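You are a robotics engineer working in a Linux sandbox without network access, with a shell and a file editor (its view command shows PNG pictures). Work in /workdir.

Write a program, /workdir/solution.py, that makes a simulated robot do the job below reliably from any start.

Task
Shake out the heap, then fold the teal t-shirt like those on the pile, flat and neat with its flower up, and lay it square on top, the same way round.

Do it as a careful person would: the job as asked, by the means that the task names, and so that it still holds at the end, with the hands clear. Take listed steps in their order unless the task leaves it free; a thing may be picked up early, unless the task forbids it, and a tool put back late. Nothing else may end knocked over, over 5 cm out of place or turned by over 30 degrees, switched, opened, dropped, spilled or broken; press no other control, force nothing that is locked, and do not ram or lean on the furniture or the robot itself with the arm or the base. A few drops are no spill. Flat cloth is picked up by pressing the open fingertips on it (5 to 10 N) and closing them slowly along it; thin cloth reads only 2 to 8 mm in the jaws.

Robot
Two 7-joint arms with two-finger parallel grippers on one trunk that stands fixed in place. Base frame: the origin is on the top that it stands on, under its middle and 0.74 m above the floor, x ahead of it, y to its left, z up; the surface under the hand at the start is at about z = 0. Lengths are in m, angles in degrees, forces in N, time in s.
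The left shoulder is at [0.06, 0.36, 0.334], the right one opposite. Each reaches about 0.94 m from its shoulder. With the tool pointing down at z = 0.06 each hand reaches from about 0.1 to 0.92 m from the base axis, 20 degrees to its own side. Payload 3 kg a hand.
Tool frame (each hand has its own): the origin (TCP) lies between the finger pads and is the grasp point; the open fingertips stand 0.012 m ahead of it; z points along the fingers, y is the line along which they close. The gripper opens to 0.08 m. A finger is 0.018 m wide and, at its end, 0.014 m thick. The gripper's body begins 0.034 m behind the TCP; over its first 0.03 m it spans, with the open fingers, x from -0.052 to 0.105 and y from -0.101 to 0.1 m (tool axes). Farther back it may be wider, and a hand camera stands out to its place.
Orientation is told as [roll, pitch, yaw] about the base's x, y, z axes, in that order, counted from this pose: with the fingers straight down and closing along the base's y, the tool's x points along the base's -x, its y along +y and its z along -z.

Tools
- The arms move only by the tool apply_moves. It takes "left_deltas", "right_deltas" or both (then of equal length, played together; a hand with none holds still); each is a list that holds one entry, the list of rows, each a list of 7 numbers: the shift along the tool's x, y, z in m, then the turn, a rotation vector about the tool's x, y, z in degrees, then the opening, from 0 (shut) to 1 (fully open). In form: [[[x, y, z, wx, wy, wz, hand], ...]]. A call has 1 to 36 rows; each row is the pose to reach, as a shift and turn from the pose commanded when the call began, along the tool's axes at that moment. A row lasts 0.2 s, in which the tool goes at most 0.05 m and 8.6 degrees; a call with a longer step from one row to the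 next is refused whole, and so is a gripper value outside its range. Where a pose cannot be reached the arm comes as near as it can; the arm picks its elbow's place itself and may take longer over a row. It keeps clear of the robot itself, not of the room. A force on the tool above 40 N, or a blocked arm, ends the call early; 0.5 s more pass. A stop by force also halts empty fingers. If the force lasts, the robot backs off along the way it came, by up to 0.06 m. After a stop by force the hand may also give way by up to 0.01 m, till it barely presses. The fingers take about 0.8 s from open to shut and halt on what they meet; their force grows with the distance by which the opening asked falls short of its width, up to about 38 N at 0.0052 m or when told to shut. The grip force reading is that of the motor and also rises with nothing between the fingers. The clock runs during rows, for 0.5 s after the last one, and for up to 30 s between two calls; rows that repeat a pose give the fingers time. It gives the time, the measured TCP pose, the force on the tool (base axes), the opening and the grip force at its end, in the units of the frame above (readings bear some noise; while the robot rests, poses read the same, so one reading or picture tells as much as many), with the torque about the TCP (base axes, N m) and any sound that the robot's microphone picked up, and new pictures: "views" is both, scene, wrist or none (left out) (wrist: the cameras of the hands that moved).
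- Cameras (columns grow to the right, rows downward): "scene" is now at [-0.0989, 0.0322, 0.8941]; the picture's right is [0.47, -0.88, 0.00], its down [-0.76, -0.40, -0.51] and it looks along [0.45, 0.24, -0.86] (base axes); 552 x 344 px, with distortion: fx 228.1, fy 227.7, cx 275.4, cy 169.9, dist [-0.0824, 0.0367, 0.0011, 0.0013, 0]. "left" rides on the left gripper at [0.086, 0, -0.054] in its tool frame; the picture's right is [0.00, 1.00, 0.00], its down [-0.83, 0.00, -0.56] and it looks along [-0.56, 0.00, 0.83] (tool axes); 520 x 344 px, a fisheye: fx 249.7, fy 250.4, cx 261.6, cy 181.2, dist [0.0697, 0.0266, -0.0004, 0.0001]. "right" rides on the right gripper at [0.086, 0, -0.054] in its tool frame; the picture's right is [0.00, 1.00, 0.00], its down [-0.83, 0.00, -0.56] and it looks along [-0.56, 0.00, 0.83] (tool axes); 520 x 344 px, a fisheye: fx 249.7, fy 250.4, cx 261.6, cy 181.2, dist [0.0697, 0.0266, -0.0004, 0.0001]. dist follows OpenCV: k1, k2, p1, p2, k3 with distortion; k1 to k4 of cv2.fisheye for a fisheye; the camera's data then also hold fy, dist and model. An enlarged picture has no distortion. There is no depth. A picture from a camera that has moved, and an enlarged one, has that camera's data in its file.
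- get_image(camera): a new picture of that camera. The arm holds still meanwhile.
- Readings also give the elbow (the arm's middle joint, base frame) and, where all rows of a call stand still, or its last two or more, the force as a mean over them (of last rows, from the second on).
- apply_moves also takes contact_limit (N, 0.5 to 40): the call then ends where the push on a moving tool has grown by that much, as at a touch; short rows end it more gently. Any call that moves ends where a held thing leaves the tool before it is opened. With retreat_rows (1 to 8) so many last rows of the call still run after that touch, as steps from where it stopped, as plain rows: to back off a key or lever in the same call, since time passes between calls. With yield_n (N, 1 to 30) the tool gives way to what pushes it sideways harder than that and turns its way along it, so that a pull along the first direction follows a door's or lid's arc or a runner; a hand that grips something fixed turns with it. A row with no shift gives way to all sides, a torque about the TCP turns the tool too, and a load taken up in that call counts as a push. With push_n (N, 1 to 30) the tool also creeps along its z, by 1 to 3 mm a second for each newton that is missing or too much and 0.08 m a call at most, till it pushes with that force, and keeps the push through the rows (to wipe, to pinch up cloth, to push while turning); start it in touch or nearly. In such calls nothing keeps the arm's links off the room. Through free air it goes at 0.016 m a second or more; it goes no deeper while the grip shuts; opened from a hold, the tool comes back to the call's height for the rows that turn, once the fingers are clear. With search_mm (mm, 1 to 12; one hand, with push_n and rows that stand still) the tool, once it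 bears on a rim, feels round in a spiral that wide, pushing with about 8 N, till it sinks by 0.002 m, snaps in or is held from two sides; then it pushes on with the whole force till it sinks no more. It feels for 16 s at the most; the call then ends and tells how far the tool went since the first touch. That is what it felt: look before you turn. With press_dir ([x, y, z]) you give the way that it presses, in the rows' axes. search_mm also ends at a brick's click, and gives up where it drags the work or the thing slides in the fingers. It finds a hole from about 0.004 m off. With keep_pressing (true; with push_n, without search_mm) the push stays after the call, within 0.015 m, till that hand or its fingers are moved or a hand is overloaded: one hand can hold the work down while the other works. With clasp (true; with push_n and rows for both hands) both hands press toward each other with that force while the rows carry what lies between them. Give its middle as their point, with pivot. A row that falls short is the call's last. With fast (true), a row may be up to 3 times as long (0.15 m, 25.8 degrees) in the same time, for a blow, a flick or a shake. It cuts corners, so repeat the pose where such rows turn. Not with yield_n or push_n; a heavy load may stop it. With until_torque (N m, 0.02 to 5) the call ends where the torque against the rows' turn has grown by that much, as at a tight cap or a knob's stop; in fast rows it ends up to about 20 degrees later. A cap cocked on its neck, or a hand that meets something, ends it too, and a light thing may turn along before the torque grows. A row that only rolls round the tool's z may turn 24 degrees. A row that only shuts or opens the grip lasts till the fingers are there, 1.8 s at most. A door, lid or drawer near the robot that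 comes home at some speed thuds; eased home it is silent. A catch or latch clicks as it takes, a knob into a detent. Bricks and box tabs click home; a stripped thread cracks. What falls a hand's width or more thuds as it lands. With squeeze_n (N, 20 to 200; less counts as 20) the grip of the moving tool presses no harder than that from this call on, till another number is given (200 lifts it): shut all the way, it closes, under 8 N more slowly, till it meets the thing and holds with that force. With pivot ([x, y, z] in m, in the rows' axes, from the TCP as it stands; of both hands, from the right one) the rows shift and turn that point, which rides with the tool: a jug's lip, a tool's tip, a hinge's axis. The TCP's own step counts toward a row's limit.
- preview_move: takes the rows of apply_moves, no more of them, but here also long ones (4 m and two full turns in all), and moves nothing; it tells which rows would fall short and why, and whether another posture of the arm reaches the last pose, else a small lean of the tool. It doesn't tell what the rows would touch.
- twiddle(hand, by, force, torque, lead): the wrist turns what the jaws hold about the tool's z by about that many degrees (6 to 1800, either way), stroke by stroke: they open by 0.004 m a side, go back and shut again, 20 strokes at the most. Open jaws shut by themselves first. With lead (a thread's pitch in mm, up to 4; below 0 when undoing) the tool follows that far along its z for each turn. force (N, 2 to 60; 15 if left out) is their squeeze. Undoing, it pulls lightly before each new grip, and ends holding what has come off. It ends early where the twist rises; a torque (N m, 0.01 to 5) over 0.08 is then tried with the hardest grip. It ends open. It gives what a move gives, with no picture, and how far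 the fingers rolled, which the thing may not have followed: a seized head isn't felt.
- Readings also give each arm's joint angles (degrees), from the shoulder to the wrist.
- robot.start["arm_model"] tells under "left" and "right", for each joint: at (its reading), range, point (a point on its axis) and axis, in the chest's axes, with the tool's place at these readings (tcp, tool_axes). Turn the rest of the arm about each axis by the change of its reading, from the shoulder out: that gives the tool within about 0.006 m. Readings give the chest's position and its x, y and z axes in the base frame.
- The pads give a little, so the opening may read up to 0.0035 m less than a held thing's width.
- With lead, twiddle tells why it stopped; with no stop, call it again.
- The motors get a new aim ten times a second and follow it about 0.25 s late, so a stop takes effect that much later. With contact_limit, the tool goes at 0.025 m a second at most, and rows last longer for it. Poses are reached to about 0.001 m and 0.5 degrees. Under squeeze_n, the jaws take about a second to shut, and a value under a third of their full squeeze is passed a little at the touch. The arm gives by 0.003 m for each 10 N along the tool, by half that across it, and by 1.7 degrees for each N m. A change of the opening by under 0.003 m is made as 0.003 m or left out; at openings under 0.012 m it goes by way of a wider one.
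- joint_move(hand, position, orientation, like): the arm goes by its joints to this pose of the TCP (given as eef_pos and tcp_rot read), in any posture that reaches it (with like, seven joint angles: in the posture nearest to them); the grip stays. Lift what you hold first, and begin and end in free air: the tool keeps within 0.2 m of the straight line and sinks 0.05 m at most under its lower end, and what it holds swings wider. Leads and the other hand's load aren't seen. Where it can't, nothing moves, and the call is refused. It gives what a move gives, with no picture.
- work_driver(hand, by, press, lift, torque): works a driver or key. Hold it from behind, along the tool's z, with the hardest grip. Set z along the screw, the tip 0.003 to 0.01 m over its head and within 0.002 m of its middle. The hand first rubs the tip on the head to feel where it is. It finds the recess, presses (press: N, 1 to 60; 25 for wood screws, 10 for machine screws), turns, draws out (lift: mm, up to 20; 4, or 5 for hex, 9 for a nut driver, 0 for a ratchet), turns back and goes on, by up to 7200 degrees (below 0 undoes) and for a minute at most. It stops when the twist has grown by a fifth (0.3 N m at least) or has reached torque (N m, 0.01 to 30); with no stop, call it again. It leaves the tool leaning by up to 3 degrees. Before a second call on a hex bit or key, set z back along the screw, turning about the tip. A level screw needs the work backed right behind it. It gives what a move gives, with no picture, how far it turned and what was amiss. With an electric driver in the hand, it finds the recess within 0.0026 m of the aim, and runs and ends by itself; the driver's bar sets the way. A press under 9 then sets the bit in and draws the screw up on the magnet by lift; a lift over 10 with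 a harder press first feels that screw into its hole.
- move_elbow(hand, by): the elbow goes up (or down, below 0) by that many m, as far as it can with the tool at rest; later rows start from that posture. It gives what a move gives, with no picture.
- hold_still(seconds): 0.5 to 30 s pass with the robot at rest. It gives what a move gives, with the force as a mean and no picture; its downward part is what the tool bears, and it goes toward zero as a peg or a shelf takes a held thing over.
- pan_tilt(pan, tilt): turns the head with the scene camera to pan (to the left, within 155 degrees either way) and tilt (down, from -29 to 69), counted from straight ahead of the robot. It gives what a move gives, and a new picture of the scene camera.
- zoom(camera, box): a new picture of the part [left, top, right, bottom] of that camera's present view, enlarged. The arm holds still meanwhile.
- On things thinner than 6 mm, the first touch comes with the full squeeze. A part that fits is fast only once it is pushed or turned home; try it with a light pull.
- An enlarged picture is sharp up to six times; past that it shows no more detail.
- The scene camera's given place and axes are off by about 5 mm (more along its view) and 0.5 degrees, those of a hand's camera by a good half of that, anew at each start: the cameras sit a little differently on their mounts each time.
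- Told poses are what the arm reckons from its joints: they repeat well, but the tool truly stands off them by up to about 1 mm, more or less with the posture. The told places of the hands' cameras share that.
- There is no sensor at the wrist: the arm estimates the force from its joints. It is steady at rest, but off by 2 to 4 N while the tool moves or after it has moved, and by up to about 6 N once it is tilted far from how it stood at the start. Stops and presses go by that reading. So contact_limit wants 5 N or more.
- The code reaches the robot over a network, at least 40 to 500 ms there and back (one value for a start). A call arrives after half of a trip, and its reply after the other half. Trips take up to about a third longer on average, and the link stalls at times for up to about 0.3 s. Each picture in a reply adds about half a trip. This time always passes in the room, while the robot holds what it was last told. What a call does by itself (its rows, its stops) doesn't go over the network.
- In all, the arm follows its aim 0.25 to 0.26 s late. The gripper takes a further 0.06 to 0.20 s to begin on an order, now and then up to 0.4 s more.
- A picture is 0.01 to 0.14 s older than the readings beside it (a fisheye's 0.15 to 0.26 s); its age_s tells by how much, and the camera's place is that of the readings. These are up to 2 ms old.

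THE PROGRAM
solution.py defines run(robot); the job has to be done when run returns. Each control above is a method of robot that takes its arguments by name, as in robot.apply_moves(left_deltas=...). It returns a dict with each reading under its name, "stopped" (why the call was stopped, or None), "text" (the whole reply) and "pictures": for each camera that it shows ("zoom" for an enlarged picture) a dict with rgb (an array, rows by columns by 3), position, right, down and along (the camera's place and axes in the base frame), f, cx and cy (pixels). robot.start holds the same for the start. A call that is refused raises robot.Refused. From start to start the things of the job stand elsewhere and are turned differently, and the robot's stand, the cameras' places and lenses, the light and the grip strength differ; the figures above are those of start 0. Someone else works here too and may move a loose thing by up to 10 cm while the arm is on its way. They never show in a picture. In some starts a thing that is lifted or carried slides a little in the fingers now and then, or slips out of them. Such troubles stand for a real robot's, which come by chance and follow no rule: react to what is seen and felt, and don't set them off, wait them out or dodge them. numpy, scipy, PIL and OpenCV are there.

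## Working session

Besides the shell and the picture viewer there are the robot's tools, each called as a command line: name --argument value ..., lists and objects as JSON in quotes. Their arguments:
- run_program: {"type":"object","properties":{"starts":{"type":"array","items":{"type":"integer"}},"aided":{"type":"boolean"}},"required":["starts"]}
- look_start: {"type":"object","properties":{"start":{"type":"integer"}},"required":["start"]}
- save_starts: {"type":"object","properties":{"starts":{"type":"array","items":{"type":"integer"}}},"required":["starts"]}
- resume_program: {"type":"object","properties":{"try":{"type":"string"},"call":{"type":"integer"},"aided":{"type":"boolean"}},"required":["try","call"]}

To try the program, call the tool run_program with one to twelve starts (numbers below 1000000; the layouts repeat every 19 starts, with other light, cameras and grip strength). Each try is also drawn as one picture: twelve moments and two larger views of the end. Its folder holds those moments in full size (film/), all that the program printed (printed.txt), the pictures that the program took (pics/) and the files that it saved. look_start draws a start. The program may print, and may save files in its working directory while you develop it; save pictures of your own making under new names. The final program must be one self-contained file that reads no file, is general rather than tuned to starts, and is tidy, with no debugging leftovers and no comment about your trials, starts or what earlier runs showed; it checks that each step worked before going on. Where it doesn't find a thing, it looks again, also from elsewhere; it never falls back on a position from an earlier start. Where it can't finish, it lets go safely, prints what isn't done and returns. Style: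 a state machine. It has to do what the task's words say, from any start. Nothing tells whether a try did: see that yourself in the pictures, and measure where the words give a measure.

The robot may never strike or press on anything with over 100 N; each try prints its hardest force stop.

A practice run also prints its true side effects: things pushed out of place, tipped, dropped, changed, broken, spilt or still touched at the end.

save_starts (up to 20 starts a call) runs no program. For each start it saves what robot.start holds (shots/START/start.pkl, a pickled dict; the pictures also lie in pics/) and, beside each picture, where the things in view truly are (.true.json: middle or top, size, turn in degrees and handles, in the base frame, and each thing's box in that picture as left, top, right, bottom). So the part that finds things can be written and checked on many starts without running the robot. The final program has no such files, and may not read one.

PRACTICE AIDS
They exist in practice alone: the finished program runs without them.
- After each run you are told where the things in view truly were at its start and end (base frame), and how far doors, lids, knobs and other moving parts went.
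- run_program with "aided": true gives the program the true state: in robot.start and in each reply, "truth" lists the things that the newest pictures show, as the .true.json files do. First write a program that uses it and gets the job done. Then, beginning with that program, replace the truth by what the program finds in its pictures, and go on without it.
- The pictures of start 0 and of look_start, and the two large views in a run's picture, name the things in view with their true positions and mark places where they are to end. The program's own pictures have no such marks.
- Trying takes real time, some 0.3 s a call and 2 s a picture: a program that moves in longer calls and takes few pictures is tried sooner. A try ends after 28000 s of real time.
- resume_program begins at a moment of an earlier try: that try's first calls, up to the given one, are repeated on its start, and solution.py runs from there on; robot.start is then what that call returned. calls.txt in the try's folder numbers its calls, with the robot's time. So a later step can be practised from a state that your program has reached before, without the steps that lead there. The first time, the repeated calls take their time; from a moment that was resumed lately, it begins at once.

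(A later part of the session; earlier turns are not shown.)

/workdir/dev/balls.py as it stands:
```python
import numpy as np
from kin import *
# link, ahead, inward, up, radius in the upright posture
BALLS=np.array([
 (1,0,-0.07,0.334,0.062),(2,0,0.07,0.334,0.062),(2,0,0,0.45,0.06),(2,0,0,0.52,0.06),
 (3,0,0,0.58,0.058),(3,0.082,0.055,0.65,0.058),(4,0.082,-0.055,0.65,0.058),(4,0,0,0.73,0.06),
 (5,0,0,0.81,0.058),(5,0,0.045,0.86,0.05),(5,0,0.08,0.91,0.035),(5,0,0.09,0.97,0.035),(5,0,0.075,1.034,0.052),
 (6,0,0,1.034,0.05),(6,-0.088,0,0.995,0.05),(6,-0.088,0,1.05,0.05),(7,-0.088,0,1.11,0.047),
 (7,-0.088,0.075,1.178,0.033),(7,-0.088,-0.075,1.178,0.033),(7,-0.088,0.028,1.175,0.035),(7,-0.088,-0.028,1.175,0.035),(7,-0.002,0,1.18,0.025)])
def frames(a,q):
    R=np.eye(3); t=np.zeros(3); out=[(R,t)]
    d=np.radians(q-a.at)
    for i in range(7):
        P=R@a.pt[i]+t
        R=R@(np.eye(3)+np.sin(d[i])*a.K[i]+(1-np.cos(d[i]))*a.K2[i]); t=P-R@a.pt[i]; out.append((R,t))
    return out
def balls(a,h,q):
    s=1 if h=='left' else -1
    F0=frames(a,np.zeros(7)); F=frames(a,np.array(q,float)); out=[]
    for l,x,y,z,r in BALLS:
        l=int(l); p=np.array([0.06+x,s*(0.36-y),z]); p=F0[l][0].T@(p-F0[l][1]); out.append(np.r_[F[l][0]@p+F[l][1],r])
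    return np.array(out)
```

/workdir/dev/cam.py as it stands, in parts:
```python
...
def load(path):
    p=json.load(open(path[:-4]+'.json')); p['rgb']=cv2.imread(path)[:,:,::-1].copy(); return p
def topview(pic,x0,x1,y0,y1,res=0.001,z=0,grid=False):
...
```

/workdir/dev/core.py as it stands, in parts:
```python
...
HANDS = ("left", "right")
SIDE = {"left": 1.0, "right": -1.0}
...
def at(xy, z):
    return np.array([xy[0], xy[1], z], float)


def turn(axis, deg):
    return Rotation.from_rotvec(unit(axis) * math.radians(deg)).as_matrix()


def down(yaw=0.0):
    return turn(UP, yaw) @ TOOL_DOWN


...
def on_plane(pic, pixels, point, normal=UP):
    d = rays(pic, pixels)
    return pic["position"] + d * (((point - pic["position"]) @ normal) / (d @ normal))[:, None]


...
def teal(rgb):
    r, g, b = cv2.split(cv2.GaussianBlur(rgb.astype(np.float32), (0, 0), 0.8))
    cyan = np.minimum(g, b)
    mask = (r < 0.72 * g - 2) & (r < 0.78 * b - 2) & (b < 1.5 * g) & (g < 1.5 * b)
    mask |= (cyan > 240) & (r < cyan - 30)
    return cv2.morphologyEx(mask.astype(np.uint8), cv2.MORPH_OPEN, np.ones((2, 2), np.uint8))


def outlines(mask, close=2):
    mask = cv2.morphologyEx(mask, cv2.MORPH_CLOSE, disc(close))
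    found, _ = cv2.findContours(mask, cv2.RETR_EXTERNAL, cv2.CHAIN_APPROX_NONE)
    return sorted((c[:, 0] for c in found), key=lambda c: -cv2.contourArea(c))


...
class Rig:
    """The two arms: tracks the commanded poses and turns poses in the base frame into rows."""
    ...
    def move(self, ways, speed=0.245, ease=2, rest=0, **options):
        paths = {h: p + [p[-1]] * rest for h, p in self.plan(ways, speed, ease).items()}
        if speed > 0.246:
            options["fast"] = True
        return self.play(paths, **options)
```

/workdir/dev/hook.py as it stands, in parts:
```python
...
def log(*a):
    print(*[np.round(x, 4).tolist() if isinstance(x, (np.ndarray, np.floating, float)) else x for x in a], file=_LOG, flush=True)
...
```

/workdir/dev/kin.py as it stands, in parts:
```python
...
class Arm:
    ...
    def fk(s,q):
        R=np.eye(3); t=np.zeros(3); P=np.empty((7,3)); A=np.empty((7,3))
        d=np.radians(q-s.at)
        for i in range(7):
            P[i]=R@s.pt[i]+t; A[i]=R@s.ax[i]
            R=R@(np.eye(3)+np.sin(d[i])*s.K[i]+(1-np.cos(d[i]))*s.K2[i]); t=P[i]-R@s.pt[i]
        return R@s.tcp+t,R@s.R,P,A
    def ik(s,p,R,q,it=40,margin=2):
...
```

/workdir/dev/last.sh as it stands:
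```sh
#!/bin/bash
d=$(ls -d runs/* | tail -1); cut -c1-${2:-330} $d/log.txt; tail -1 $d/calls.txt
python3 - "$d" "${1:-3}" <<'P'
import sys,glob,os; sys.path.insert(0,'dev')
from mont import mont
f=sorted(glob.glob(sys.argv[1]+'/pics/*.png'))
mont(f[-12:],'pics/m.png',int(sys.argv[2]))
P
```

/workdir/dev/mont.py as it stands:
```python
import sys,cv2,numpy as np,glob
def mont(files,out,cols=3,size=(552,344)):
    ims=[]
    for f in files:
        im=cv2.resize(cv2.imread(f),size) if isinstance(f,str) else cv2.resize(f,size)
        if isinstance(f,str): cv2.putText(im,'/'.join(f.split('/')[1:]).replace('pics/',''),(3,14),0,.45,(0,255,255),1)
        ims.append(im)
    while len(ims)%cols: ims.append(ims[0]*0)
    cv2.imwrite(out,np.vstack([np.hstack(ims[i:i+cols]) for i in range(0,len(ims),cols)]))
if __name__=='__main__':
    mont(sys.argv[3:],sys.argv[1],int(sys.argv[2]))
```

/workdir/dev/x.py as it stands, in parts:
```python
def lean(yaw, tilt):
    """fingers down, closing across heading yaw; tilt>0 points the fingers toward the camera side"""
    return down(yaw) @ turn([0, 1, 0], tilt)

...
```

```bash
cd /workdir; dev/last.sh
```

```text
#1 apply n=11 t=132.9 w=6 | l 0.550 0.240 0.100 F 0.7 -1.2 0.4 w 0.0799 q -0 18 9 135 53 34 -128 | r 0.520 -0.161 0.099 F -0.6 -0.8 0.5 w 0.0799 q 30 16 -9 144 -26 7 47
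#1 TRUE {"centre": [0.454, -0.003, 0.005], "corners": [[0.231, 0.153, 0.005], [0.231, -0.16, 0.004], [0.607, -0.15, 0.002], [0.579, 0.18, 0.004]], "top_z": 0.033, "own_corners": [[0.229, -0.159, 0.014], [0.231, 0.153, 0.005], [0.528, 0.171, 0.001], [0.52, -0.147, 0.001]], "lies_open": 0.91, "neck": [0.651, 0.003, 0.002]}
#2 apply n=11 t=135.9 w=12 | l 0.585 0.124 0.021 F 0.1 -1.3 1.3 w 0.0000 q 42 37 -13 124 39 10 -30 | r 0.585 -0.121 0.020 F -1.3 -1.1 2.7 w 0.0000 q 15 36 7 126 -23 7 17
#3 apply n=7 t=138.0 w=28 | l 0.586 0.035 0.017 F -0.2 -0.1 0.0 w 0.0000 q 52 42 -17 116 35 14 -18 | r 0.587 -0.211 0.017 F -2.1 3.5 7.0 w 0.0000 q 3 34 8 131 -24 4 8
#4 TRUE {"centre": [0.473, -0.059, 0.004], "corners": [[0.226, -0.182, 0.014], [0.608, -0.238, 0.001], [0.611, 0.13, 0.011], [0.274, 0.128, 0.005]], "top_z": 0.025, "own_corners": [[0.226, -0.182, 0.014], [0.274, 0.128, 0.005], [0.583, 0.152, 0.003], [0.522, -0.205, 0.001]], "lies_open": 0.94, "neck": [0.666, -0.085, 0.002]}
#5 apply n=10 t=140.9 w=61 | l 0.588 0.193 0.016 F 0.4 -3.4 9.3 w 0.0000 q 28 35 -6 128 38 6 -38 | r 0.585 -0.051 0.019 F -0.8 -0.2 0.2 w 0.0000 q 23 39 5 119 -21 11 22
#6 TRUE {"centre": [0.494, 0.061, 0.007], "corners": [[0.265, 0.16, 0.004], [0.304, -0.123, 0.017], [0.617, -0.079, 0.001], [0.622, 0.254, 0.01]], "top_z": 0.036, "own_corners": [[0.304, -0.123, 0.017], [0.265, 0.16, 0.004], [0.557, 0.246, 0.001], [0.552, -0.079, 0.001]], "lies_open": 0.8, "neck": [0.67, 0.075, 0.002]}
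#7 apply n=6 t=142.9 w=84 | l 0.586 0.125 0.017 F -0.6 -0.4 1.3 w 0.0000 q 39 37 -11 124 35 9 -28 | r 0.587 -0.120 0.016 F -0.4 2.6 6.0 w 0.0000 q 16 37 6 125 -22 7 16
#8 apply n=3 t=144.2 w=95 | l 0.577 0.129 0.066 F 0.5 -0.7 -0.6 w 0.0000 q 44 29 -16 129 32 12 -24 | r 0.577 -0.125 0.062 F 1.0 0.4 0.5 w 0.0000 q 12 29 9 130 -20 10 14
#9 apply n=8 t=146.6 w=98 | l 0.450 0.381 0.359 F 0.7 -0.8 1.0 w 0.0000 q 37 -36 -35 143 -21 69 15 | r 0.450 -0.380 0.357 F 0.2 0.2 1.5 w 0.0000 q -11 -29 7 144 4 65 -6
#10 TRUE {"centre": [0.488, 0.022, 0.006], "corners": [[0.274, 0.169, 0.004], [0.268, -0.119, 0.015], [0.616, -0.146, 0.007], [0.599, 0.231, 0.011]], "top_z": 0.029, "own_corners": [[0.268, -0.119, 0.015], [0.274, 0.169, 0.004], [0.579, 0.243, 0.004], [0.548, -0.131, 0.001]], "lies_open": 0.86, "neck": [0.67, 0.008, 0.002]}
78 146.8 s zoom
```

View /workdir/pics/m.png

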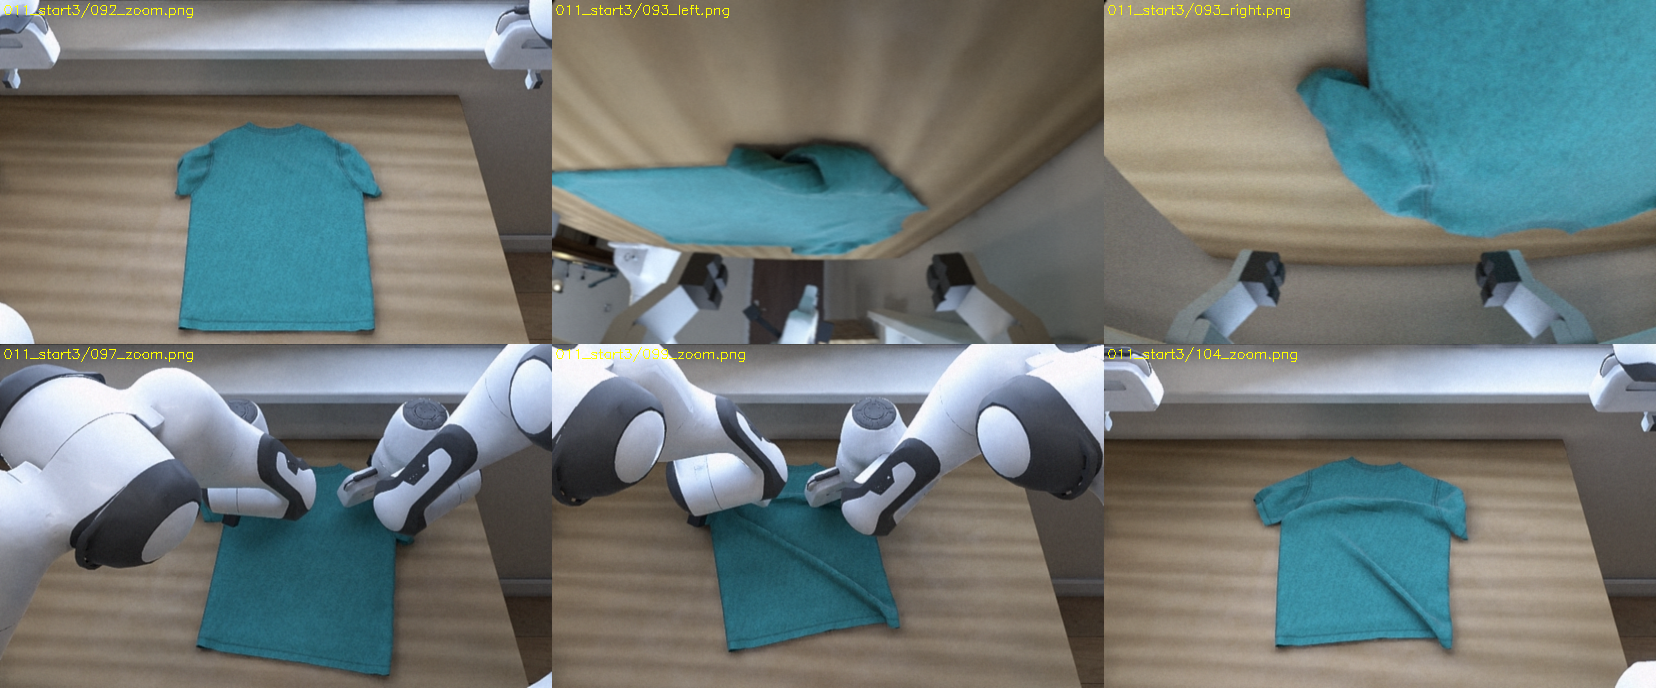

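```bash
cd /workdir; cat > /tmp/a.py <<'E'
import pickle,numpy as np,sys,json,glob
np.set_printoptions(precision=3,suppress=True,linewidth=160)
for s in range(19):
    T={}
    for f in glob.glob(f'shots/{s}/pics/*.true.json'):
        d=json.load(open(f)); d=d if isinstance(d,list) else d.get('things',d)
        for t in d: T[(t['name'],round(t['centre'][2],2) if 'centre' in t else 0)]=t
    P=[t for k,t in T.items() if k[0].startswith('folded')]
    if not P: print(s,'none'); continue
    t=max(P,key=lambda t:t['centre'][2]); c=np.array(t['centre'][:2]); a=np.radians(t['yaw']+90); u=np.array([np.cos(a),np.sin(a)])
    f=c-0.11*u; k=c+0.11*u
    L=np.array([.06,.36]); R=np.array([.06,-.36])
    print(s,c,t['centre'][2],t['size'],round(t['yaw']+90),'fold',f,'rL %.2f rR %.2f'%(np.linalg.norm(f-L),np.linalg.norm(f-R)),'collar rL %.2f'%np.linalg.norm(k-L),len(P))
E
python3 /tmp/a.py; ls shots/6/pics; python3 dev/mont.py pics/m.png 3 shots/{1,6,8,9,17,4}/pics/000_scene.png
```

```text
0 [0.163 0.562] 0.031 [0.189, 0.229, 0.021] -17 fold [0.058 0.594] rL 0.23 rR 0.95 collar rL 0.27 2
1 [0.249 0.513] 0.031 [0.189, 0.229, 0.021] -12 fold [0.141 0.536] rL 0.19 rR 0.90 collar rL 0.32 2
2 [0.226 0.519] 0.031 [0.189, 0.229, 0.021] 6 fold [0.117 0.508] rL 0.16 rR 0.87 collar rL 0.32 2
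3 [0.182 0.556] 0.031 [0.189, 0.229, 0.021] -10 fold [0.074 0.575] rL 0.22 rR 0.94 collar rL 0.29 2
4 none
5 [0.259 0.552] 0.031 [0.189, 0.229, 0.021] 15 fold [0.153 0.524] rL 0.19 rR 0.89 collar rL 0.38 2
6 none
7 none
8 [0.181 0.567] 0.031 [0.189, 0.229, 0.021] 4 fold [0.071 0.559] rL 0.20 rR 0.92 collar rL 0.32 2
9 none
10 none
11 [0.248 0.52 ] 0.031 [0.189, 0.229, 0.021] -7 fold [0.139 0.533] rL 0.19 rR 0.90 collar rL 0.33 2
12 [0.246 0.17 ] 0.031 [0.189, 0.229, 0.021] 6 fold [0.137 0.159] rL 0.22 rR 0.52 collar rL 0.35 2
13 [0.183 0.562] 0.031 [0.189, 0.229, 0.021] -5 fold [0.073 0.572] rL 0.21 rR 0.93 collar rL 0.30 2
14 none
15 none
16 none
17 [0.161 0.569] 0.031 [0.189, 0.229, 0.021] -8 fold [0.052 0.584] rL 0.22 rR 0.94 collar rL 0.29 2
18 [0.25  0.513] 0.031 [0.189, 0.229, 0.021] -17 fold [0.145 0.545] rL 0.20 rR 0.91 collar rL 0.32 2
000_left.json
000_left.png
000_left.true.json
000_right.json
000_right.png
000_right.true.json
000_scene.json
000_scene.png
000_scene.true.json
```

View /workdir/pics/m.png

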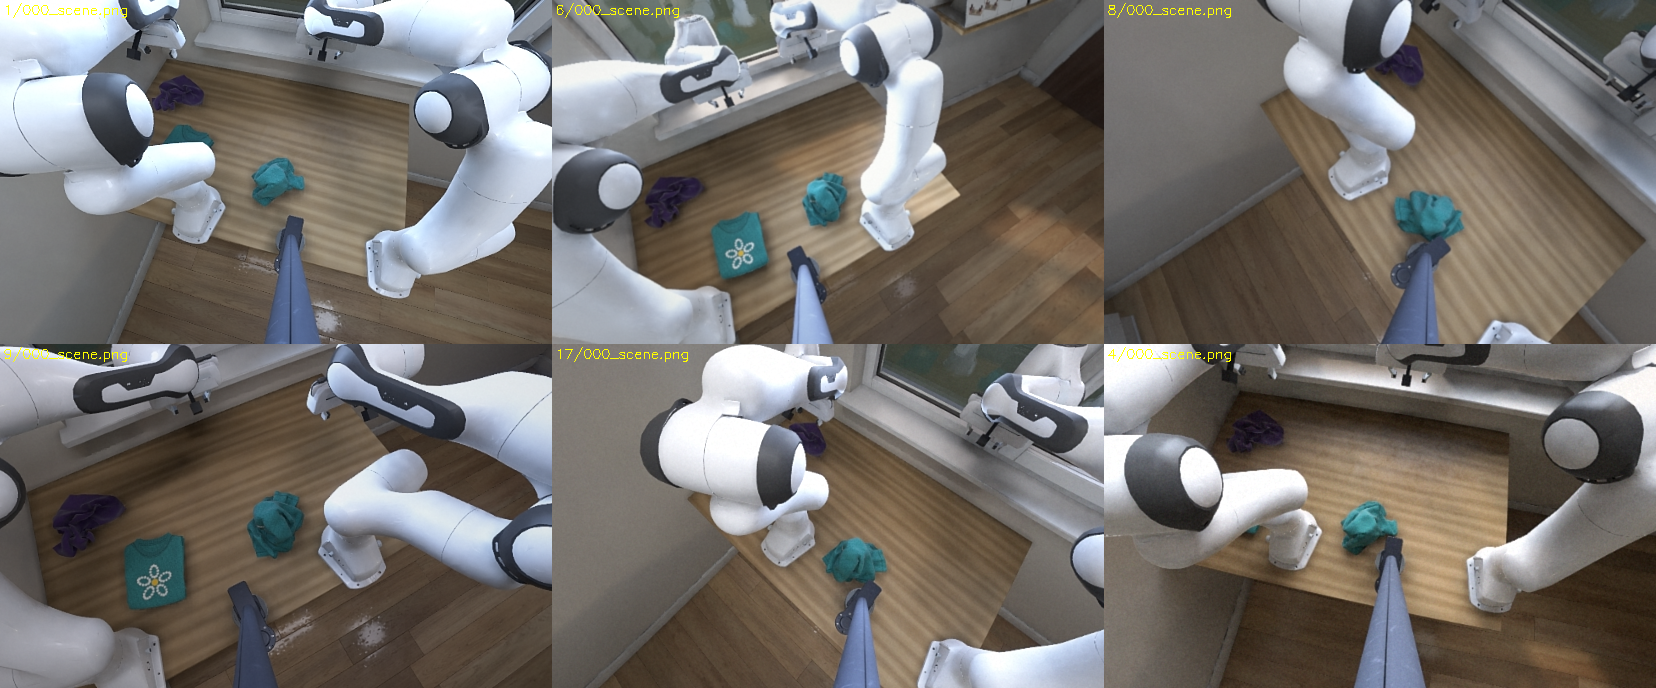

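```bash
cd /workdir; cat > dev/e9.py <<'E'

def prev(g, ways):
    rows = {}
    for h, way in ways.items():
        p0, r0 = g.pose[h]
        rows[h + '_deltas'] = [[[*map(float, r0.T @ (np.array(p) - p0)), *map(float, Rotation.from_matrix(r0.T @ r).as_rotvec(degrees=True)), 0.0] for p, r in way]]
    t = _time.time()
    r = g.robot.preview_move(**rows)
    return r, _time.time() - t

def run(robot):
    g = Rig(robot)
    B = robot.start['left_eef_pos'] is not None and any(t['name'] == 'teal t-shirt' and t['centre'][1] < 0 for t in robot.start['truth'])
    g.move({'left': ([0.42, 0.15, 0.4], down(-30)), 'right': ([0.42, -0.4, 0.4], down(0))}, speed=0.4)
    r, dt = prev(g, {'left': [([0.4, 0.0, 0.1], down(0))], 'right': [([0.4, -0.4, 0.1], down(0))]}); log({k: v for k, v in r.items()}, dt)
    for w in (0.16, 0.12, 0.1, 0.08, 0.06):
        r, dt = prev(g, {h: [([0.5, SIDE[h] * 0.2, 0.3], down(-90 * SIDE[h])), ([0.5, SIDE[h] * w, 0.1], down(-90 * SIDE[h]))] for h in HANDS}); log(w, r['text'][:400])
    if not B:
        g.move({'left': [([0.42, 0.4, 0.35], down(0)), ([0.28, 0.56, 0.33], down(60))]}, speed=0.4)
        for f in ([0.117, 0.508], [0.14, 0.535], [0.05, 0.585]):
            for z in (0.26, 0.065):
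                for tilt in (0, 15, 25, 35, 45):
                    r, dt = prev(g, {'left': [(at(np.add(f, [0.05, 0.02]), 0.3), lean(90, tilt)), (at(f, 0.26), lean(90, tilt)), (at(f, z), lean(90, tilt))]})
                    log(f, z, tilt, r['text'][:300].replace('\n', ' '))
    else:
        for f in ([0.137, 0.16], [0.05, 0.17], [0.06, 0.2]):
            for z in (0.26, 0.065):
                for tilt in (0, 25, 35, 45):
                    r, dt = prev(g, {'left': [(at(np.add(f, [0.15, -0.05]), 0.3), lean(-90, tilt)), (at(f, 0.26), lean(-90, tilt)), (at(f, z), lean(-90, tilt))]})
                    log('L', f, z, tilt, r['text'][:300].replace('\n', ' '))
        g.move({'left': ([0.5, 0.22, 0.6], down(-30)), 'right': ([0.35, -0.1, 0.3], down(70))}, speed=0.4)
        for f in ([0.137, 0.16], [0.05, 0.17], [0.06, 0.2]):
            for z in (0.26, 0.065):
                for tilt in (0, 15, 30):
                    R = turn([0, 1, 0], tilt) @ lean(90, 0)
                    r, dt = prev(g, {'right': [(at(np.add(f, [0.15, -0.05]), 0.3), R), (at(f, 0.26), R), (at(f, z), R)]})
                    log('R', f, z, tilt, r['text'][:300].replace('\n', ' '))
E
cat dev/core.py dev/hook.py dev/x.py dev/e9.py > solution.py
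```

```text
(no output)
```

run_program --starts '[2,12]' --aided true

```text
start 2: the program ran to its end; ended at 10 s after 38 calls; force stops 0; side effects: none; picture: runs/012_start2/film.png
truly, at the start (base frame, m): teal t-shirt middle [0.209, 0.113, 0.035], its own corners (two of the hem, then the upper outer ends) [[0.216, 0.157, 0.001], [0.236, 0.107, 0.002], [0.219, -0.003, 0.001], [0.151, 0.153, 0.001]], the middle of its top edge [0.208, 0.083, 0.056], 18% lying open; folded teal t-shirt middle [0.226, 0.519, 0.031], turned -84.0 degrees; purple cloth middle [0.518, 0.683, 0.016], its own corners [[0.483, 0.795, 0.001], [0.429, 0.661, 0.013], [0.491, 0.526, 0.022], [0.628, 0.707, 0.001]], 37% lying open; folded teal t-shirt middle [0.238, 0.527, 0.01], turned -87.0 degrees
truly, at the end (base frame, m): teal t-shirt middle [0.209, 0.113, 0.035], its own corners (two of the hem, then the upper outer ends) [[0.216, 0.157, 0.001], [0.236, 0.107, 0.002], [0.219, -0.003, 0.001], [0.151, 0.153, 0.001]], the middle of its top edge [0.208, 0.083, 0.056], 18% lying open; folded teal t-shirt middle [0.226, 0.519, 0.031], turned -84.0 degrees; folded teal t-shirt middle [0.238, 0.527, 0.01], turned -87.0 degrees; purple cloth middle [0.518, 0.683, 0.016], its own corners [[0.483, 0.795, 0.001], [0.429, 0.661, 0.013], [0.491, 0.526, 0.022], [0.628, 0.707, 0.001]], 37% lying open

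start 12: the program ran to its end; ended at 9 s after 50 calls; force stops 0; side effects: none; picture: runs/012_start12/film.png
truly, at the start (base frame, m): teal t-shirt middle [0.209, -0.187, 0.035], its own corners (two of the hem, then the upper outer ends) [[0.216, -0.143, 0.001], [0.236, -0.193, 0.002], [0.219, -0.302, 0.001], [0.151, -0.147, 0.001]], the middle of its top edge [0.208, -0.216, 0.056], 18% lying open; folded teal t-shirt middle [0.246, 0.17, 0.031], turned -84.0 degrees; folded teal t-shirt middle [0.258, 0.178, 0.01], turned -86.0 degrees
truly, at the end (base frame, m): teal t-shirt middle [0.209, -0.187, 0.035], its own corners (two of the hem, then the upper outer ends) [[0.216, -0.143, 0.001], [0.236, -0.193, 0.002], [0.219, -0.302, 0.001], [0.151, -0.147, 0.001]], the middle of its top edge [0.208, -0.216, 0.056], 18% lying open; folded teal t-shirt middle [0.246, 0.17, 0.031], turned -84.0 degrees; folded teal t-shirt middle [0.258, 0.178, 0.01], turned -86.0 degrees
```

```bash
cd /workdir; cat runs/012_start*/log.txt | cut -c1-330
```

```text
#1 apply n=4 t=1.5 w=2 | l 0.420 0.150 0.400 F -1.6 -0.1 -0.8 w 0.0800 q 33 -26 -2 135 -1 71 1 | r 0.420 -0.400 0.401 F 1.2 -0.4 0.5 w 0.0800 q -10 -36 3 142 2 73 -8
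{'stopped': None, 'text': 'every row is in reach', 'every row is in reach': '', 'truth': [{'name': 'teal t-shirt', 'centre': [0.209, -0.187, 0.035], 'corners': [[0.105, -0.178, 0.007], [0.215, -0.306, 0.011], [0.315, -0.215, 0.002], [0.21, -0.094, 0.007]], 'top_z': 0.117, 'own_corners': [[0.216, -0.143, 0.001], [0.236, -0.193, 0
0.16 every row is in reach
0.12 every row is in reach
0.1 every row is in reach
0.08 every row is in reach
0.06 every row is in reach
L [0.137, 0.16] 0.26 0 every row is in reach
L [0.137, 0.16] 0.26 25 every row is in reach
L [0.137, 0.16] 0.26 35 every row is in reach
L [0.137, 0.16] 0.26 45 every row is in reach
L [0.137, 0.16] 0.065 0 left hand would fall short: row 3 (row 3: joint 2, 4 at its end (1 is at the shoulder); short by 0.189 m and 0.0 degrees; another posture of the arm reaches the last pose)
L [0.137, 0.16] 0.065 25 every row is in reach
L [0.137, 0.16] 0.065 35 every row is in reach
L [0.137, 0.16] 0.065 45 every row is in reach
L [0.05, 0.17] 0.26 0 left hand would fall short: row 2, 3 (row 2: joint 2, 4 at its end (1 is at the shoulder); short by 0.037 m and 0.0 degrees; no clear posture reaches the last pose from here; it does with the tool turned by [11.0, 11.0, 0.0] degrees about the base axes)
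L [0.05, 0.17] 0.26 25 every row is in reach
L [0.05, 0.17] 0.26 35 every row is in reach
L [0.05, 0.17] 0.26 45 every row is in reach
L [0.05, 0.17] 0.065 0 left hand would fall short: row 2, 3 (row 2: joint 2, 4 at its end (1 is at the shoulder); short by 0.037 m and 0.0 degrees; no clear posture reaches the last pose from here; it does with the tool turned by [15.0, 0.0, 0.0] degrees about the base axes)
L [0.05, 0.17] 0.065 25 every row is in reach
L [0.05, 0.17] 0.065 35 every row is in reach
L [0.05, 0.17] 0.065 45 every row is in reach
L [0.06, 0.2] 0.26 0 left hand would fall short: row 2, 3 (row 2: joint 2, 4 at its end (1 is at the shoulder); short by 0.073 m and 0.0 degrees; no clear posture reaches the last pose from here; it does with the tool turned by [21.0, 21.0, 0.0] degrees about the base axes)
L [0.06, 0.2] 0.26 25 every row is in reach
L [0.06, 0.2] 0.26 35 every row is in reach
L [0.06, 0.2] 0.26 45 every row is in reach
L [0.06, 0.2] 0.065 0 left hand would fall short: row 2, 3 (row 2: joint 2, 4 at its end (1 is at the shoulder); short by 0.073 m and 0.0 degrees; no clear posture reaches the last pose from here; it does with the tool turned by [30.0, 0.0, 0.0] degrees about the base axes)
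L [0.06, 0.2] 0.065 25 left hand would fall short: row 3 (row 3: the arm would meet the robot's body; short by 0.147 m and 0.0 degrees; no clear posture reaches the last pose from here; it does with the tool turned by [11.0, 10.0, 4.0] degrees about the base axes)
L [0.06, 0.2] 0.065 35 every row is in reach
L [0.06, 0.2] 0.065 45 every row is in reach
#2 apply n=7 t=6.9 w=19 | l 0.500 0.221 0.600 F -2.6 0.0 -0.2 w 0.0800 q 29 -13 -9 93 -2 100 -10 | r 0.350 -0.100 0.300 F -0.4 0.2 0.5 w 0.0800 q 22 -27 19 150 10 57 -36
R [0.137, 0.16] 0.26 0 every row is in reach
R [0.137, 0.16] 0.26 15 every row is in reach
R [0.137, 0.16] 0.26 30 every row is in reach
R [0.137, 0.16] 0.065 0 every row is in reach
R [0.137, 0.16] 0.065 15 every row is in reach
R [0.137, 0.16] 0.065 30 every row is in reach
R [0.05, 0.17] 0.26 0 every row is in reach
R [0.05, 0.17] 0.26 15 every row is in reach
R [0.05, 0.17] 0.26 30 every row is in reach
R [0.05, 0.17] 0.065 0 every row is in reach
R [0.05, 0.17] 0.065 15 every row is in reach
R [0.05, 0.17] 0.065 30 every row is in reach
R [0.06, 0.2] 0.26 0 right hand would fall short: row 2, 3 (row 2: the arm would meet the other arm; short by 0.029 m and 0.0 degrees; no clear posture reaches the last pose from here; it does with the tool turned by [0.0, 30.0, 0.0] degrees about the base axes)
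R [0.06, 0.2] 0.26 15 right hand would fall short: row 2, 3 (row 2: the arm would meet the other arm; short by 0.011 m and 0.0 degrees; no clear posture reaches the last pose from here; it does with the tool turned by [0.0, 15.0, 0.0] degrees about the base axes)
R [0.06, 0.2] 0.26 30 every row is in reach
R [0.06, 0.2] 0.065 0 right hand would fall short: row 2, 3 (row 2: the arm would meet the other arm; short by 0.029 m and 0.0 degrees; no clear posture reaches the last pose from here; it does with the tool turned by [0.0, 15.0, 0.0] degrees about the base axes)
R [0.06, 0.2] 0.065 15 right hand would fall short: row 2 (row 2: the arm would meet the other arm; short by 0.011 m and 0.0 degrees; another posture of the arm reaches the last pose)
R [0.06, 0.2] 0.065 30 every row is in reach
#1 apply n=6 t=2.6 w=3 | l 0.420 0.150 0.400 F 0.9 1.2 0.3 w 0.0800 q 6 -27 21 134 10 72 -8 | r 0.421 -0.400 0.401 F -0.5 -1.0 -0.9 w 0.0800 q -4 -36 -2 142 -1 73 -5
{'stopped': None, 'text': 'every row is in reach', 'every row is in reach': '', 'truth': [{'name': 'teal t-shirt', 'centre': [0.209, 0.113, 0.035], 'corners': [[0.105, 0.122, 0.007], [0.215, -0.007, 0.011], [0.315, 0.084, 0.002], [0.21, 0.206, 0.007]], 'top_z': 0.117, 'own_corners': [[0.216, 0.157, 0.001], [0.236, 0.107, 0.002],
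0.16 every row is in reach
0.12 every row is in reach
0.1 every row is in reach
0.08 every row is in reach
0.06 every row is in reach
#2 apply n=9 t=5.8 w=9 | l 0.280 0.560 0.330 F 0.2 0.3 -1.4 w 0.0800 q -39 -47 -4 160 -3 68 20
[0.117, 0.508] 0.26 0 left hand would fall short: row 2, 3 (row 2: the arm would meet the robot's body; short by 0.05 m and 0.0 degrees; no clear posture reaches the last pose from here; it does with the tool turned by [-30.0, 0.0, 0.0] degrees about the base axes)
[0.117, 0.508] 0.26 15 left hand would fall short: row 2, 3 (row 2: the arm would meet the robot's body; short by 0.006 m and 0.0 degrees; no clear posture reaches the last pose from here; it does with the tool turned by [-11.0, -10.0, 3.0] degrees about the base axes)
[0.117, 0.508] 0.26 25 every row is in reach
[0.117, 0.508] 0.26 35 every row is in reach
[0.117, 0.508] 0.26 45 every row is in reach
[0.117, 0.508] 0.065 0 left hand would fall short: row 2, 3 (row 2: the arm would meet the robot's body; short by 0.05 m and 0.0 degrees; no clear posture reaches the last pose from here; it does with the tool turned by [-30.0, 0.0, 0.0] degrees about the base axes)
[0.117, 0.508] 0.065 15 left hand would fall short: row 2, 3 (row 2: the arm would meet the robot's body; short by 0.006 m and 0.0 degrees; no clear posture reaches the last pose from here; it does with the tool turned by [-15.0, 0.0, 0.0] degrees about the base axes)
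[0.117, 0.508] 0.065 25 left hand would fall short: row 3 (row 3: the arm would meet the robot's body; short by 0.147 m and 0.0 degrees; another posture of the arm reaches the last pose)
[0.117, 0.508] 0.065 35 every row is in reach
[0.117, 0.508] 0.065 45 every row is in reach
[0.14, 0.535] 0.26 0 left hand would fall short: row 2, 3 (row 2: joint 2, 4 at its end (1 is at the shoulder); short by 0.016 m and 0.0 degrees; no clear posture reaches the last pose from here; it does with the tool turned by [-11.0, -11.0, 0.0] degrees about the base axes)
[0.14, 0.535] 0.26 15 every row is in reach
[0.14, 0.535] 0.26 25 every row is in reach
[0.14, 0.535] 0.26 35 every row is in reach
[0.14, 0.535] 0.26 45 every row is in reach
[0.14, 0.535] 0.065 0 left hand would fall short: row 2, 3 (row 2: joint 2, 4 at its end (1 is at the shoulder); short by 0.016 m and 0.0 degrees; another posture of the arm reaches the last pose)
[0.14, 0.535] 0.065 15 left hand would fall short: row 3 (row 3: the arm would meet the robot's body; short by 0.136 m and 0.0 degrees; another posture of the arm reaches the last pose)
[0.14, 0.535] 0.065 25 every row is in reach
[0.14, 0.535] 0.065 35 every row is in reach
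[0.14, 0.535] 0.065 45 every row is in reach
[0.05, 0.585] 0.26 0 every row is in reach
[0.05, 0.585] 0.26 15 every row is in reach
[0.05, 0.585] 0.26 25 every row is in reach
[0.05, 0.585] 0.26 35 every row is in reach
[0.05, 0.585] 0.26 45 every row is in reach
[0.05, 0.585] 0.065 0 left hand would fall short: row 3 (row 3: joint 2, 4 at its end (1 is at the shoulder); short by 0.171 m and 0.0 degrees; another posture of the arm reaches the last pose)
[0.05, 0.585] 0.065 15 every row is in reach
[0.05, 0.585] 0.065 25 every row is in reach
[0.05, 0.585] 0.065 35 every row is in reach
[0.05, 0.585] 0.065 45 every row is in reach
```

```bash
cd /workdir; cat > /tmp/a.py <<'E'
import pickle,numpy as np,sys
sys.path.insert(0,'dev')
exec(open('dev/core.py').read()); exec(open('dev/x.py').read())
from balls import *
np.set_printoptions(precision=0,suppress=True,linewidth=160)
s=pickle.load(open('shots/3/start.pkl','rb'))
A={h:Arm(s,h) for h in HANDS}
def follow(h,q,way):
    a=A[h]; q=np.array(q,float); p,R,_,_=a.fk(q)
    for p2,R2 in way:
        R2=R if R2 is None else R2
        w=Rotation.from_matrix(R.T@R2).as_rotvec()
        for t in np.linspace(0,1,15)[1:]:
            q,e=a.ik(p+t*(np.array(p2)-p),R@Rotation.from_rotvec(t*w).as_matrix(),q)
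        p,R=np.array(p2),R2
    return q
def T(h,q,way,want):
    r=follow(h,q,way); d=np.linalg.norm(balls(A[h],h,r)-balls(A[h],h,want),axis=1); print(r,np.array(want),'maxdev %.3f bulge %.3f'%(d.max(),d[12]))
T('left',[18,32,19,116,-17,34,-42],[([.54,.006,.153],None),([.45,.38,.36],down(0))],[-9,-29,5,144,3,65,-6])
T('right',[51,11,14,151,-8,18,-18],[([.234,.027,.152],None),([.45,-.38,.36],down(0))],[7,-28,-9,143,-4,66,0])
T('left',[-9,-29,5,144,3,65,-6],[([.224,-.149,.198],down(0))],[17,15,56,129,-18,45,85])
T('left',[17,15,56,129,-18,45,85],[([.245,-.149,.017],down(0))],[34,40,32,124,-45,29,101])
T('left',[44,-39,-41,142,-26,71,20],[([.555,.135,.12],lean(-35,-20))],[64,22,-33,135,62,13,-60])
T('right',[27,-33,-26,143,-15,68,10],[([.556,-.112,.12],lean(35,-20))],[40,19,-8,137,38,6,-40])
T('left',[66,-52,-17,145,-21,67,23],[([.24,.124,.44],None),([.25,.124,.36],None),([.48,.124,.1],None),([.6,.124,.022],lean(-35,-25))],[11,39,11,129,0,-12,-17])
T('right',[50,-49,-5,146,-9,64,14],[([.24,-.124,.44],None),([.25,-.124,.36],None),([.48,-.124,.1],None),([.6,-.124,.022],lean(35,-25))],[10,40,19,126,39,-11,-52])
T('left',[68,-4,-42,98,-3,86,27],[([.65,.13,.46],None),([.6,.13,.36],None),([.34,.13,.09],lean(0,20)),([.25,.13,.025],lean(0,25))],[73,17,-23,157,48,35,4])
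T('right',[47,-4,-21,98,-1,86,26],[([.65,-.13,.46],None),([.6,-.13,.36],None),([.34,-.13,.09],lean(0,20)),([.25,-.13,.025],lean(0,25))],[54,15,-6,158,40,32,9])
T('left',[44,-39,-41,142,-26,71,20],[([.541,.17,.2],lean(-90,0))],[-2,6,23,133,-3,42,-66])
E
python3 /tmp/a.py
```

```text
[-10. -29.   6. 143.   3.  66.  -6.] [ -9 -29   5 144   3  65  -6] maxdev 0.006 bulge 0.006
[  6. -29.  -8. 143.  -4.  66.   1.] [  7 -28  -9 143  -4  66   0] maxdev 0.010 bulge 0.008
[ 11.  18.  62. 129. -23.  45.  88.] [ 17  15  56 129 -18  45  85] maxdev 0.021 bulge 0.009
[ 34.  40.  32. 123. -45.  29. 101.] [ 34  40  32 124 -45  29 101] maxdev 0.008 bulge 0.005
[ 65.  22. -34. 135.  64.  14. -61.] [ 64  22 -33 135  62  13 -60] maxdev 0.004 bulge 0.004
[ 42.  19. -10. 136.  40.   6. -42.] [ 40  19  -8 137  38   6 -40] maxdev 0.008 bulge 0.008
[ 48.  41. -18. 117.  98.  11. -94.] [ 11  39  11 129   0 -12 -17] maxdev 0.142 bulge 0.142
[  9.  40.  18. 128.  28. -12. -43.] [ 10  40  19 126  39 -11 -52] maxdev 0.021 bulge 0.021
[ 74.  17. -24. 157.  48.  36.   4.] [ 73  17 -23 157  48  35   4] maxdev 0.007 bulge 0.006
[ 54.  15.  -6. 158.  40.  32.   9.] [ 54  15  -6 158  40  32   9] maxdev 0.008 bulge 0.005
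[ 89.  15. -68. 132.  20.  44. -83.] [ -2   6  23 133  -3  42 -66] maxdev 0.100 bulge 0.037
```

```bash
cd /workdir; cat > /tmp/tv.py <<'E'
import sys; sys.path.insert(0,'/workdir/dev')
from cam import *
a=topview(load('runs/011_start3/pics/104_zoom.png'),0.15,0.75,-0.3,0.3,0.001,0.003,True)
b=topview(load('shots/9/pics/000_scene.png'),-0.15,0.45,-0.25,0.35,0.001,0.04,True)
c=topview(load('shots/8/pics/000_scene.png'),-0.15,0.45,-0.25,0.35,0.001,0.0,True)
cv2.imwrite('pics/m.png',np.hstack([a,b,c])[:,:,::-1])
E
python3 /tmp/tv.py; grep -h "HELD\|^L \|PINCH" runs/006_*/printed.txt | cut -c1-150; ls runs/006_start{0,3,5}/pics | head -80 | tr '\n' ' '
```

```text
L 0.4145766977857193
HELD {'left': 2, 'right': 0} [np.float64(0.02474427777743342), np.float64(0.03660303555051732)]
PINCH 0 [('right', 0.005)]
L 0.4198613188806259
HELD {'left': 0, 'right': 2} [np.float64(0.015353175567289), np.float64(0.044965208773005874)]
PINCH 1 [('left', 0.0)]
L 0.4221640488850914
HELD {'left': 2, 'right': 0} [np.float64(0.021596759016111657), np.float64(0.0278661084473595)]
PINCH 0 [('right', 0.0)]
runs/006_start0/pics: 000_left.json 000_left.png 000_right.json 000_right.png 000_scene.json 000_scene.png 002_scene.json 002_scene.png 009_zoom.json 009_zoom.png 010_left.json 010_left.png 011_left.json 011_left.png 012_zoom.json 012_zoom.png 013_zoom.json 013_zoom.png 014_left.json 014_left.png 015_left.json 015_left.png 017_zoom.json 017_zoom.png 018_zoom.json 018_zoom.png 019_left.json 019_left.png 020_left.json 020_left.png 021_zoom.json 021_zoom.png  runs/006_start3/pics: 000_left.json 000_left.png 000_right.json 000_right.png 000_scene.json 000_scene.png 002_scene.json 002_scene.png 009_zoom.json 009_zoom.png 010_left.json 010_left.png 011_left.json 011_left.png 013_zoom.json 013_zoom.png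 020_zoom.json 020_zoom.png 021_right.json 021_right.png 023_right.json 023_right.png 024_zoom.json 024_zoom.png 029_zoom.json 029_zoom.png 032_zoom.json 032_zoom.png 041_zoom.json 041_zoom.png 043_zoom.json 043_zoom.png 047_zoom.json 047_zoom.png  runs/006_start5/pics: 000_left.json 000_left.png 000_right.json 000_right.png 000_scene.json 000_scene.png 002_scene.json 002_scene.png 009_zoom.json 
```

View /workdir/pics/m.png

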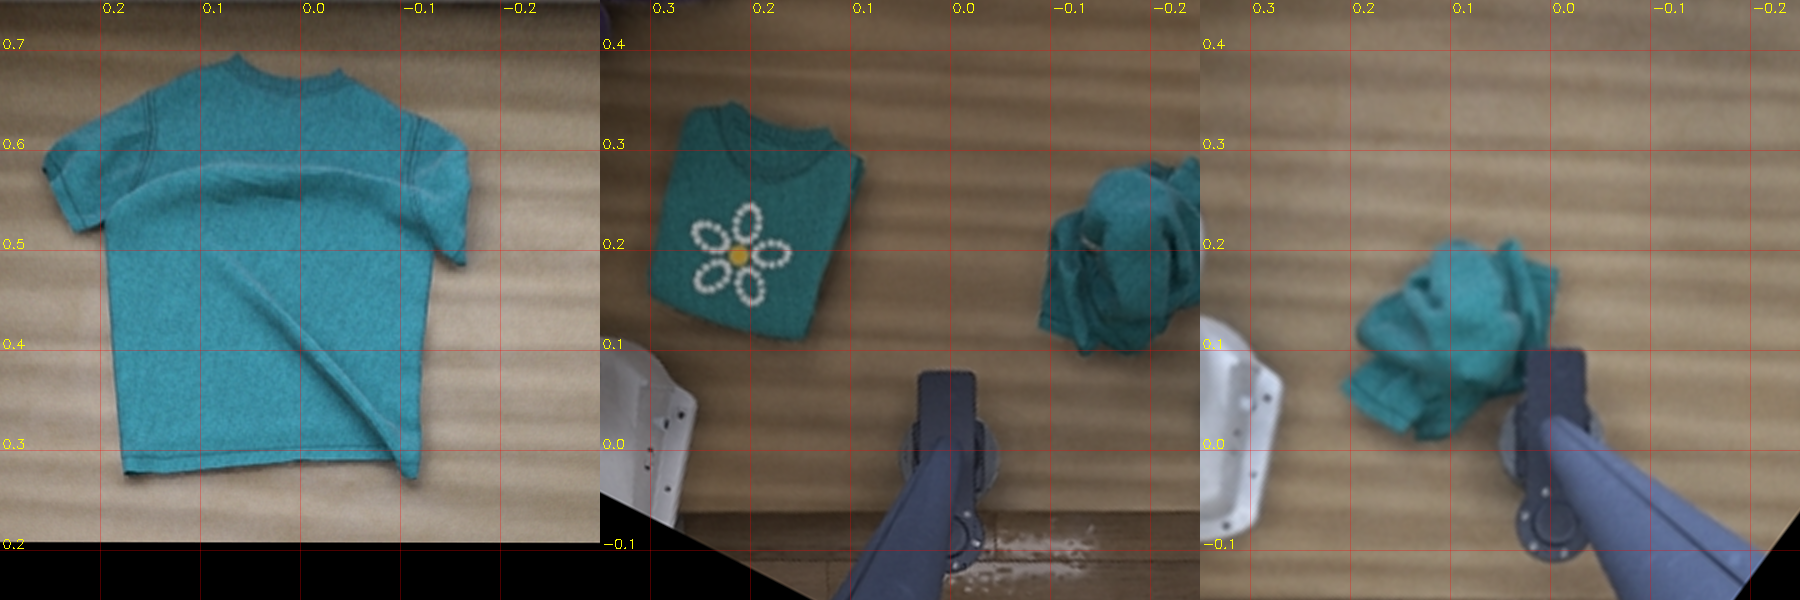

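```bash
cd /workdir; python3 -c "
import json
for s in (12,9,6):
  d=json.load(open(f'shots/{s}/pics/000_scene.true.json')); print(json.dumps(d)[:1500]); print()
"; cat > /tmp/a.py <<'E'
import pickle,numpy as np,sys,json
sys.path.insert(0,'dev')
exec(open('dev/core.py').read())
from cam import topview
ims=[]
for s in (6,7,9,10,12,14,16):
    p=pickle.load(open(f'shots/{s}/start.pkl','rb'))['pictures']['scene']
    for o in outlines(teal(p['rgb']))[:3]:
        e=on_plane(p,o,np.array([0,0,0.035]))[:,:2]
        if e[:,1].mean()>0 and len(o)>80:
            r=cv2.minAreaRect(e.astype(np.float32)); print(s,np.round(r[0],3),np.round(r[1],3),round(r[2],1))
            c=r[0]; ims.append(topview(p,c[0]-.16,c[0]+.16,c[1]-.16,c[1]+.16,0.001,0.04)[:320,:320])
cv2.imwrite('pics/m.png',np.hstack(ims[:5])[:,:,::-1])
E
python3 /tmp/a.py
```

```text
{"time_s": 0.0, "things": [{"name": "teal t-shirt", "centre": [0.209, -0.187, 0.035], "corners": [[0.105, -0.178, 0.007], [0.215, -0.306, 0.011], [0.315, -0.215, 0.002], [0.21, -0.094, 0.007]], "top_z": 0.117, "own_corners": [[0.216, -0.143, 0.001], [0.236, -0.193, 0.002], [0.219, -0.302, 0.001], [0.151, -0.147, 0.001]], "lies_open": 0.18, "neck": [0.208, -0.216, 0.056], "box": [214, 173, 255, 222]}, {"name": "folded teal t-shirt", "centre": [0.246, 0.17, 0.031], "size": [0.189, 0.229, 0.021], "yaw": -84.0, "tilt": 0, "foot_top_z": [0.021, 0.042], "box": [119, 227, 194, 303]}, {"name": "folded teal t-shirt", "centre": [0.258, 0.178, 0.01], "size": [0.189, 0.229, 0.021], "yaw": -86.0, "tilt": 0, "foot_top_z": [-0.002, 0.022], "box": [140, 263, 193, 304]}]}

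{"time_s": 0.0, "things": [{"name": "teal t-shirt", "centre": [0.212, -0.191, 0.032], "corners": [[0.111, -0.14, 0.004], [0.26, -0.308, 0.008], [0.31, -0.235, 0.002], [0.141, -0.091, 0.004]], "top_z": 0.111, "own_corners": [[0.133, -0.195, 0.001], [0.205, -0.186, 0.001], [0.261, -0.289, 0.001], [0.157, -0.114, 0.001]], "lies_open": 0.2, "neck": [0.296, -0.213, 0.005], "box": [247, 147, 304, 215]}]}

{"time_s": 0.0, "things": [{"name": "teal t-shirt", "centre": [0.212, -0.191, 0.032], "corners": [[0.111, -0.14, 0.004], [0.26, -0.308, 0.008], [0.31, -0.235, 0.002], [0.141, -0.091, 0.004]], "top_z": 0.111, "own_corners": [[0.133, -0.195, 0.001], [0.205, -0.186, 0.001], [0.261, -0.289, 0.001], [0.157, -0.114, 0.001]], "lies_open": 0.2, "neck": [0.296, -0.213, 0.005], "box": [250, 172, 296, 227]}]}

6 [0.194 0.168] [0.179 0.213] 82.6
7 [0.202 0.15 ] [0.217 0.179] 18.4
9 [0.226 0.198] [0.181 0.213] 73.3
10 [0.219 0.144] [0.179 0.212] 69.4
12 [0.242 0.168] [0.213 0.176] 5.2
14 [0.237 0.153] [0.173 0.21 ] 88.4
16 [0.222 0.124] [0.178 0.214] 83.9
```

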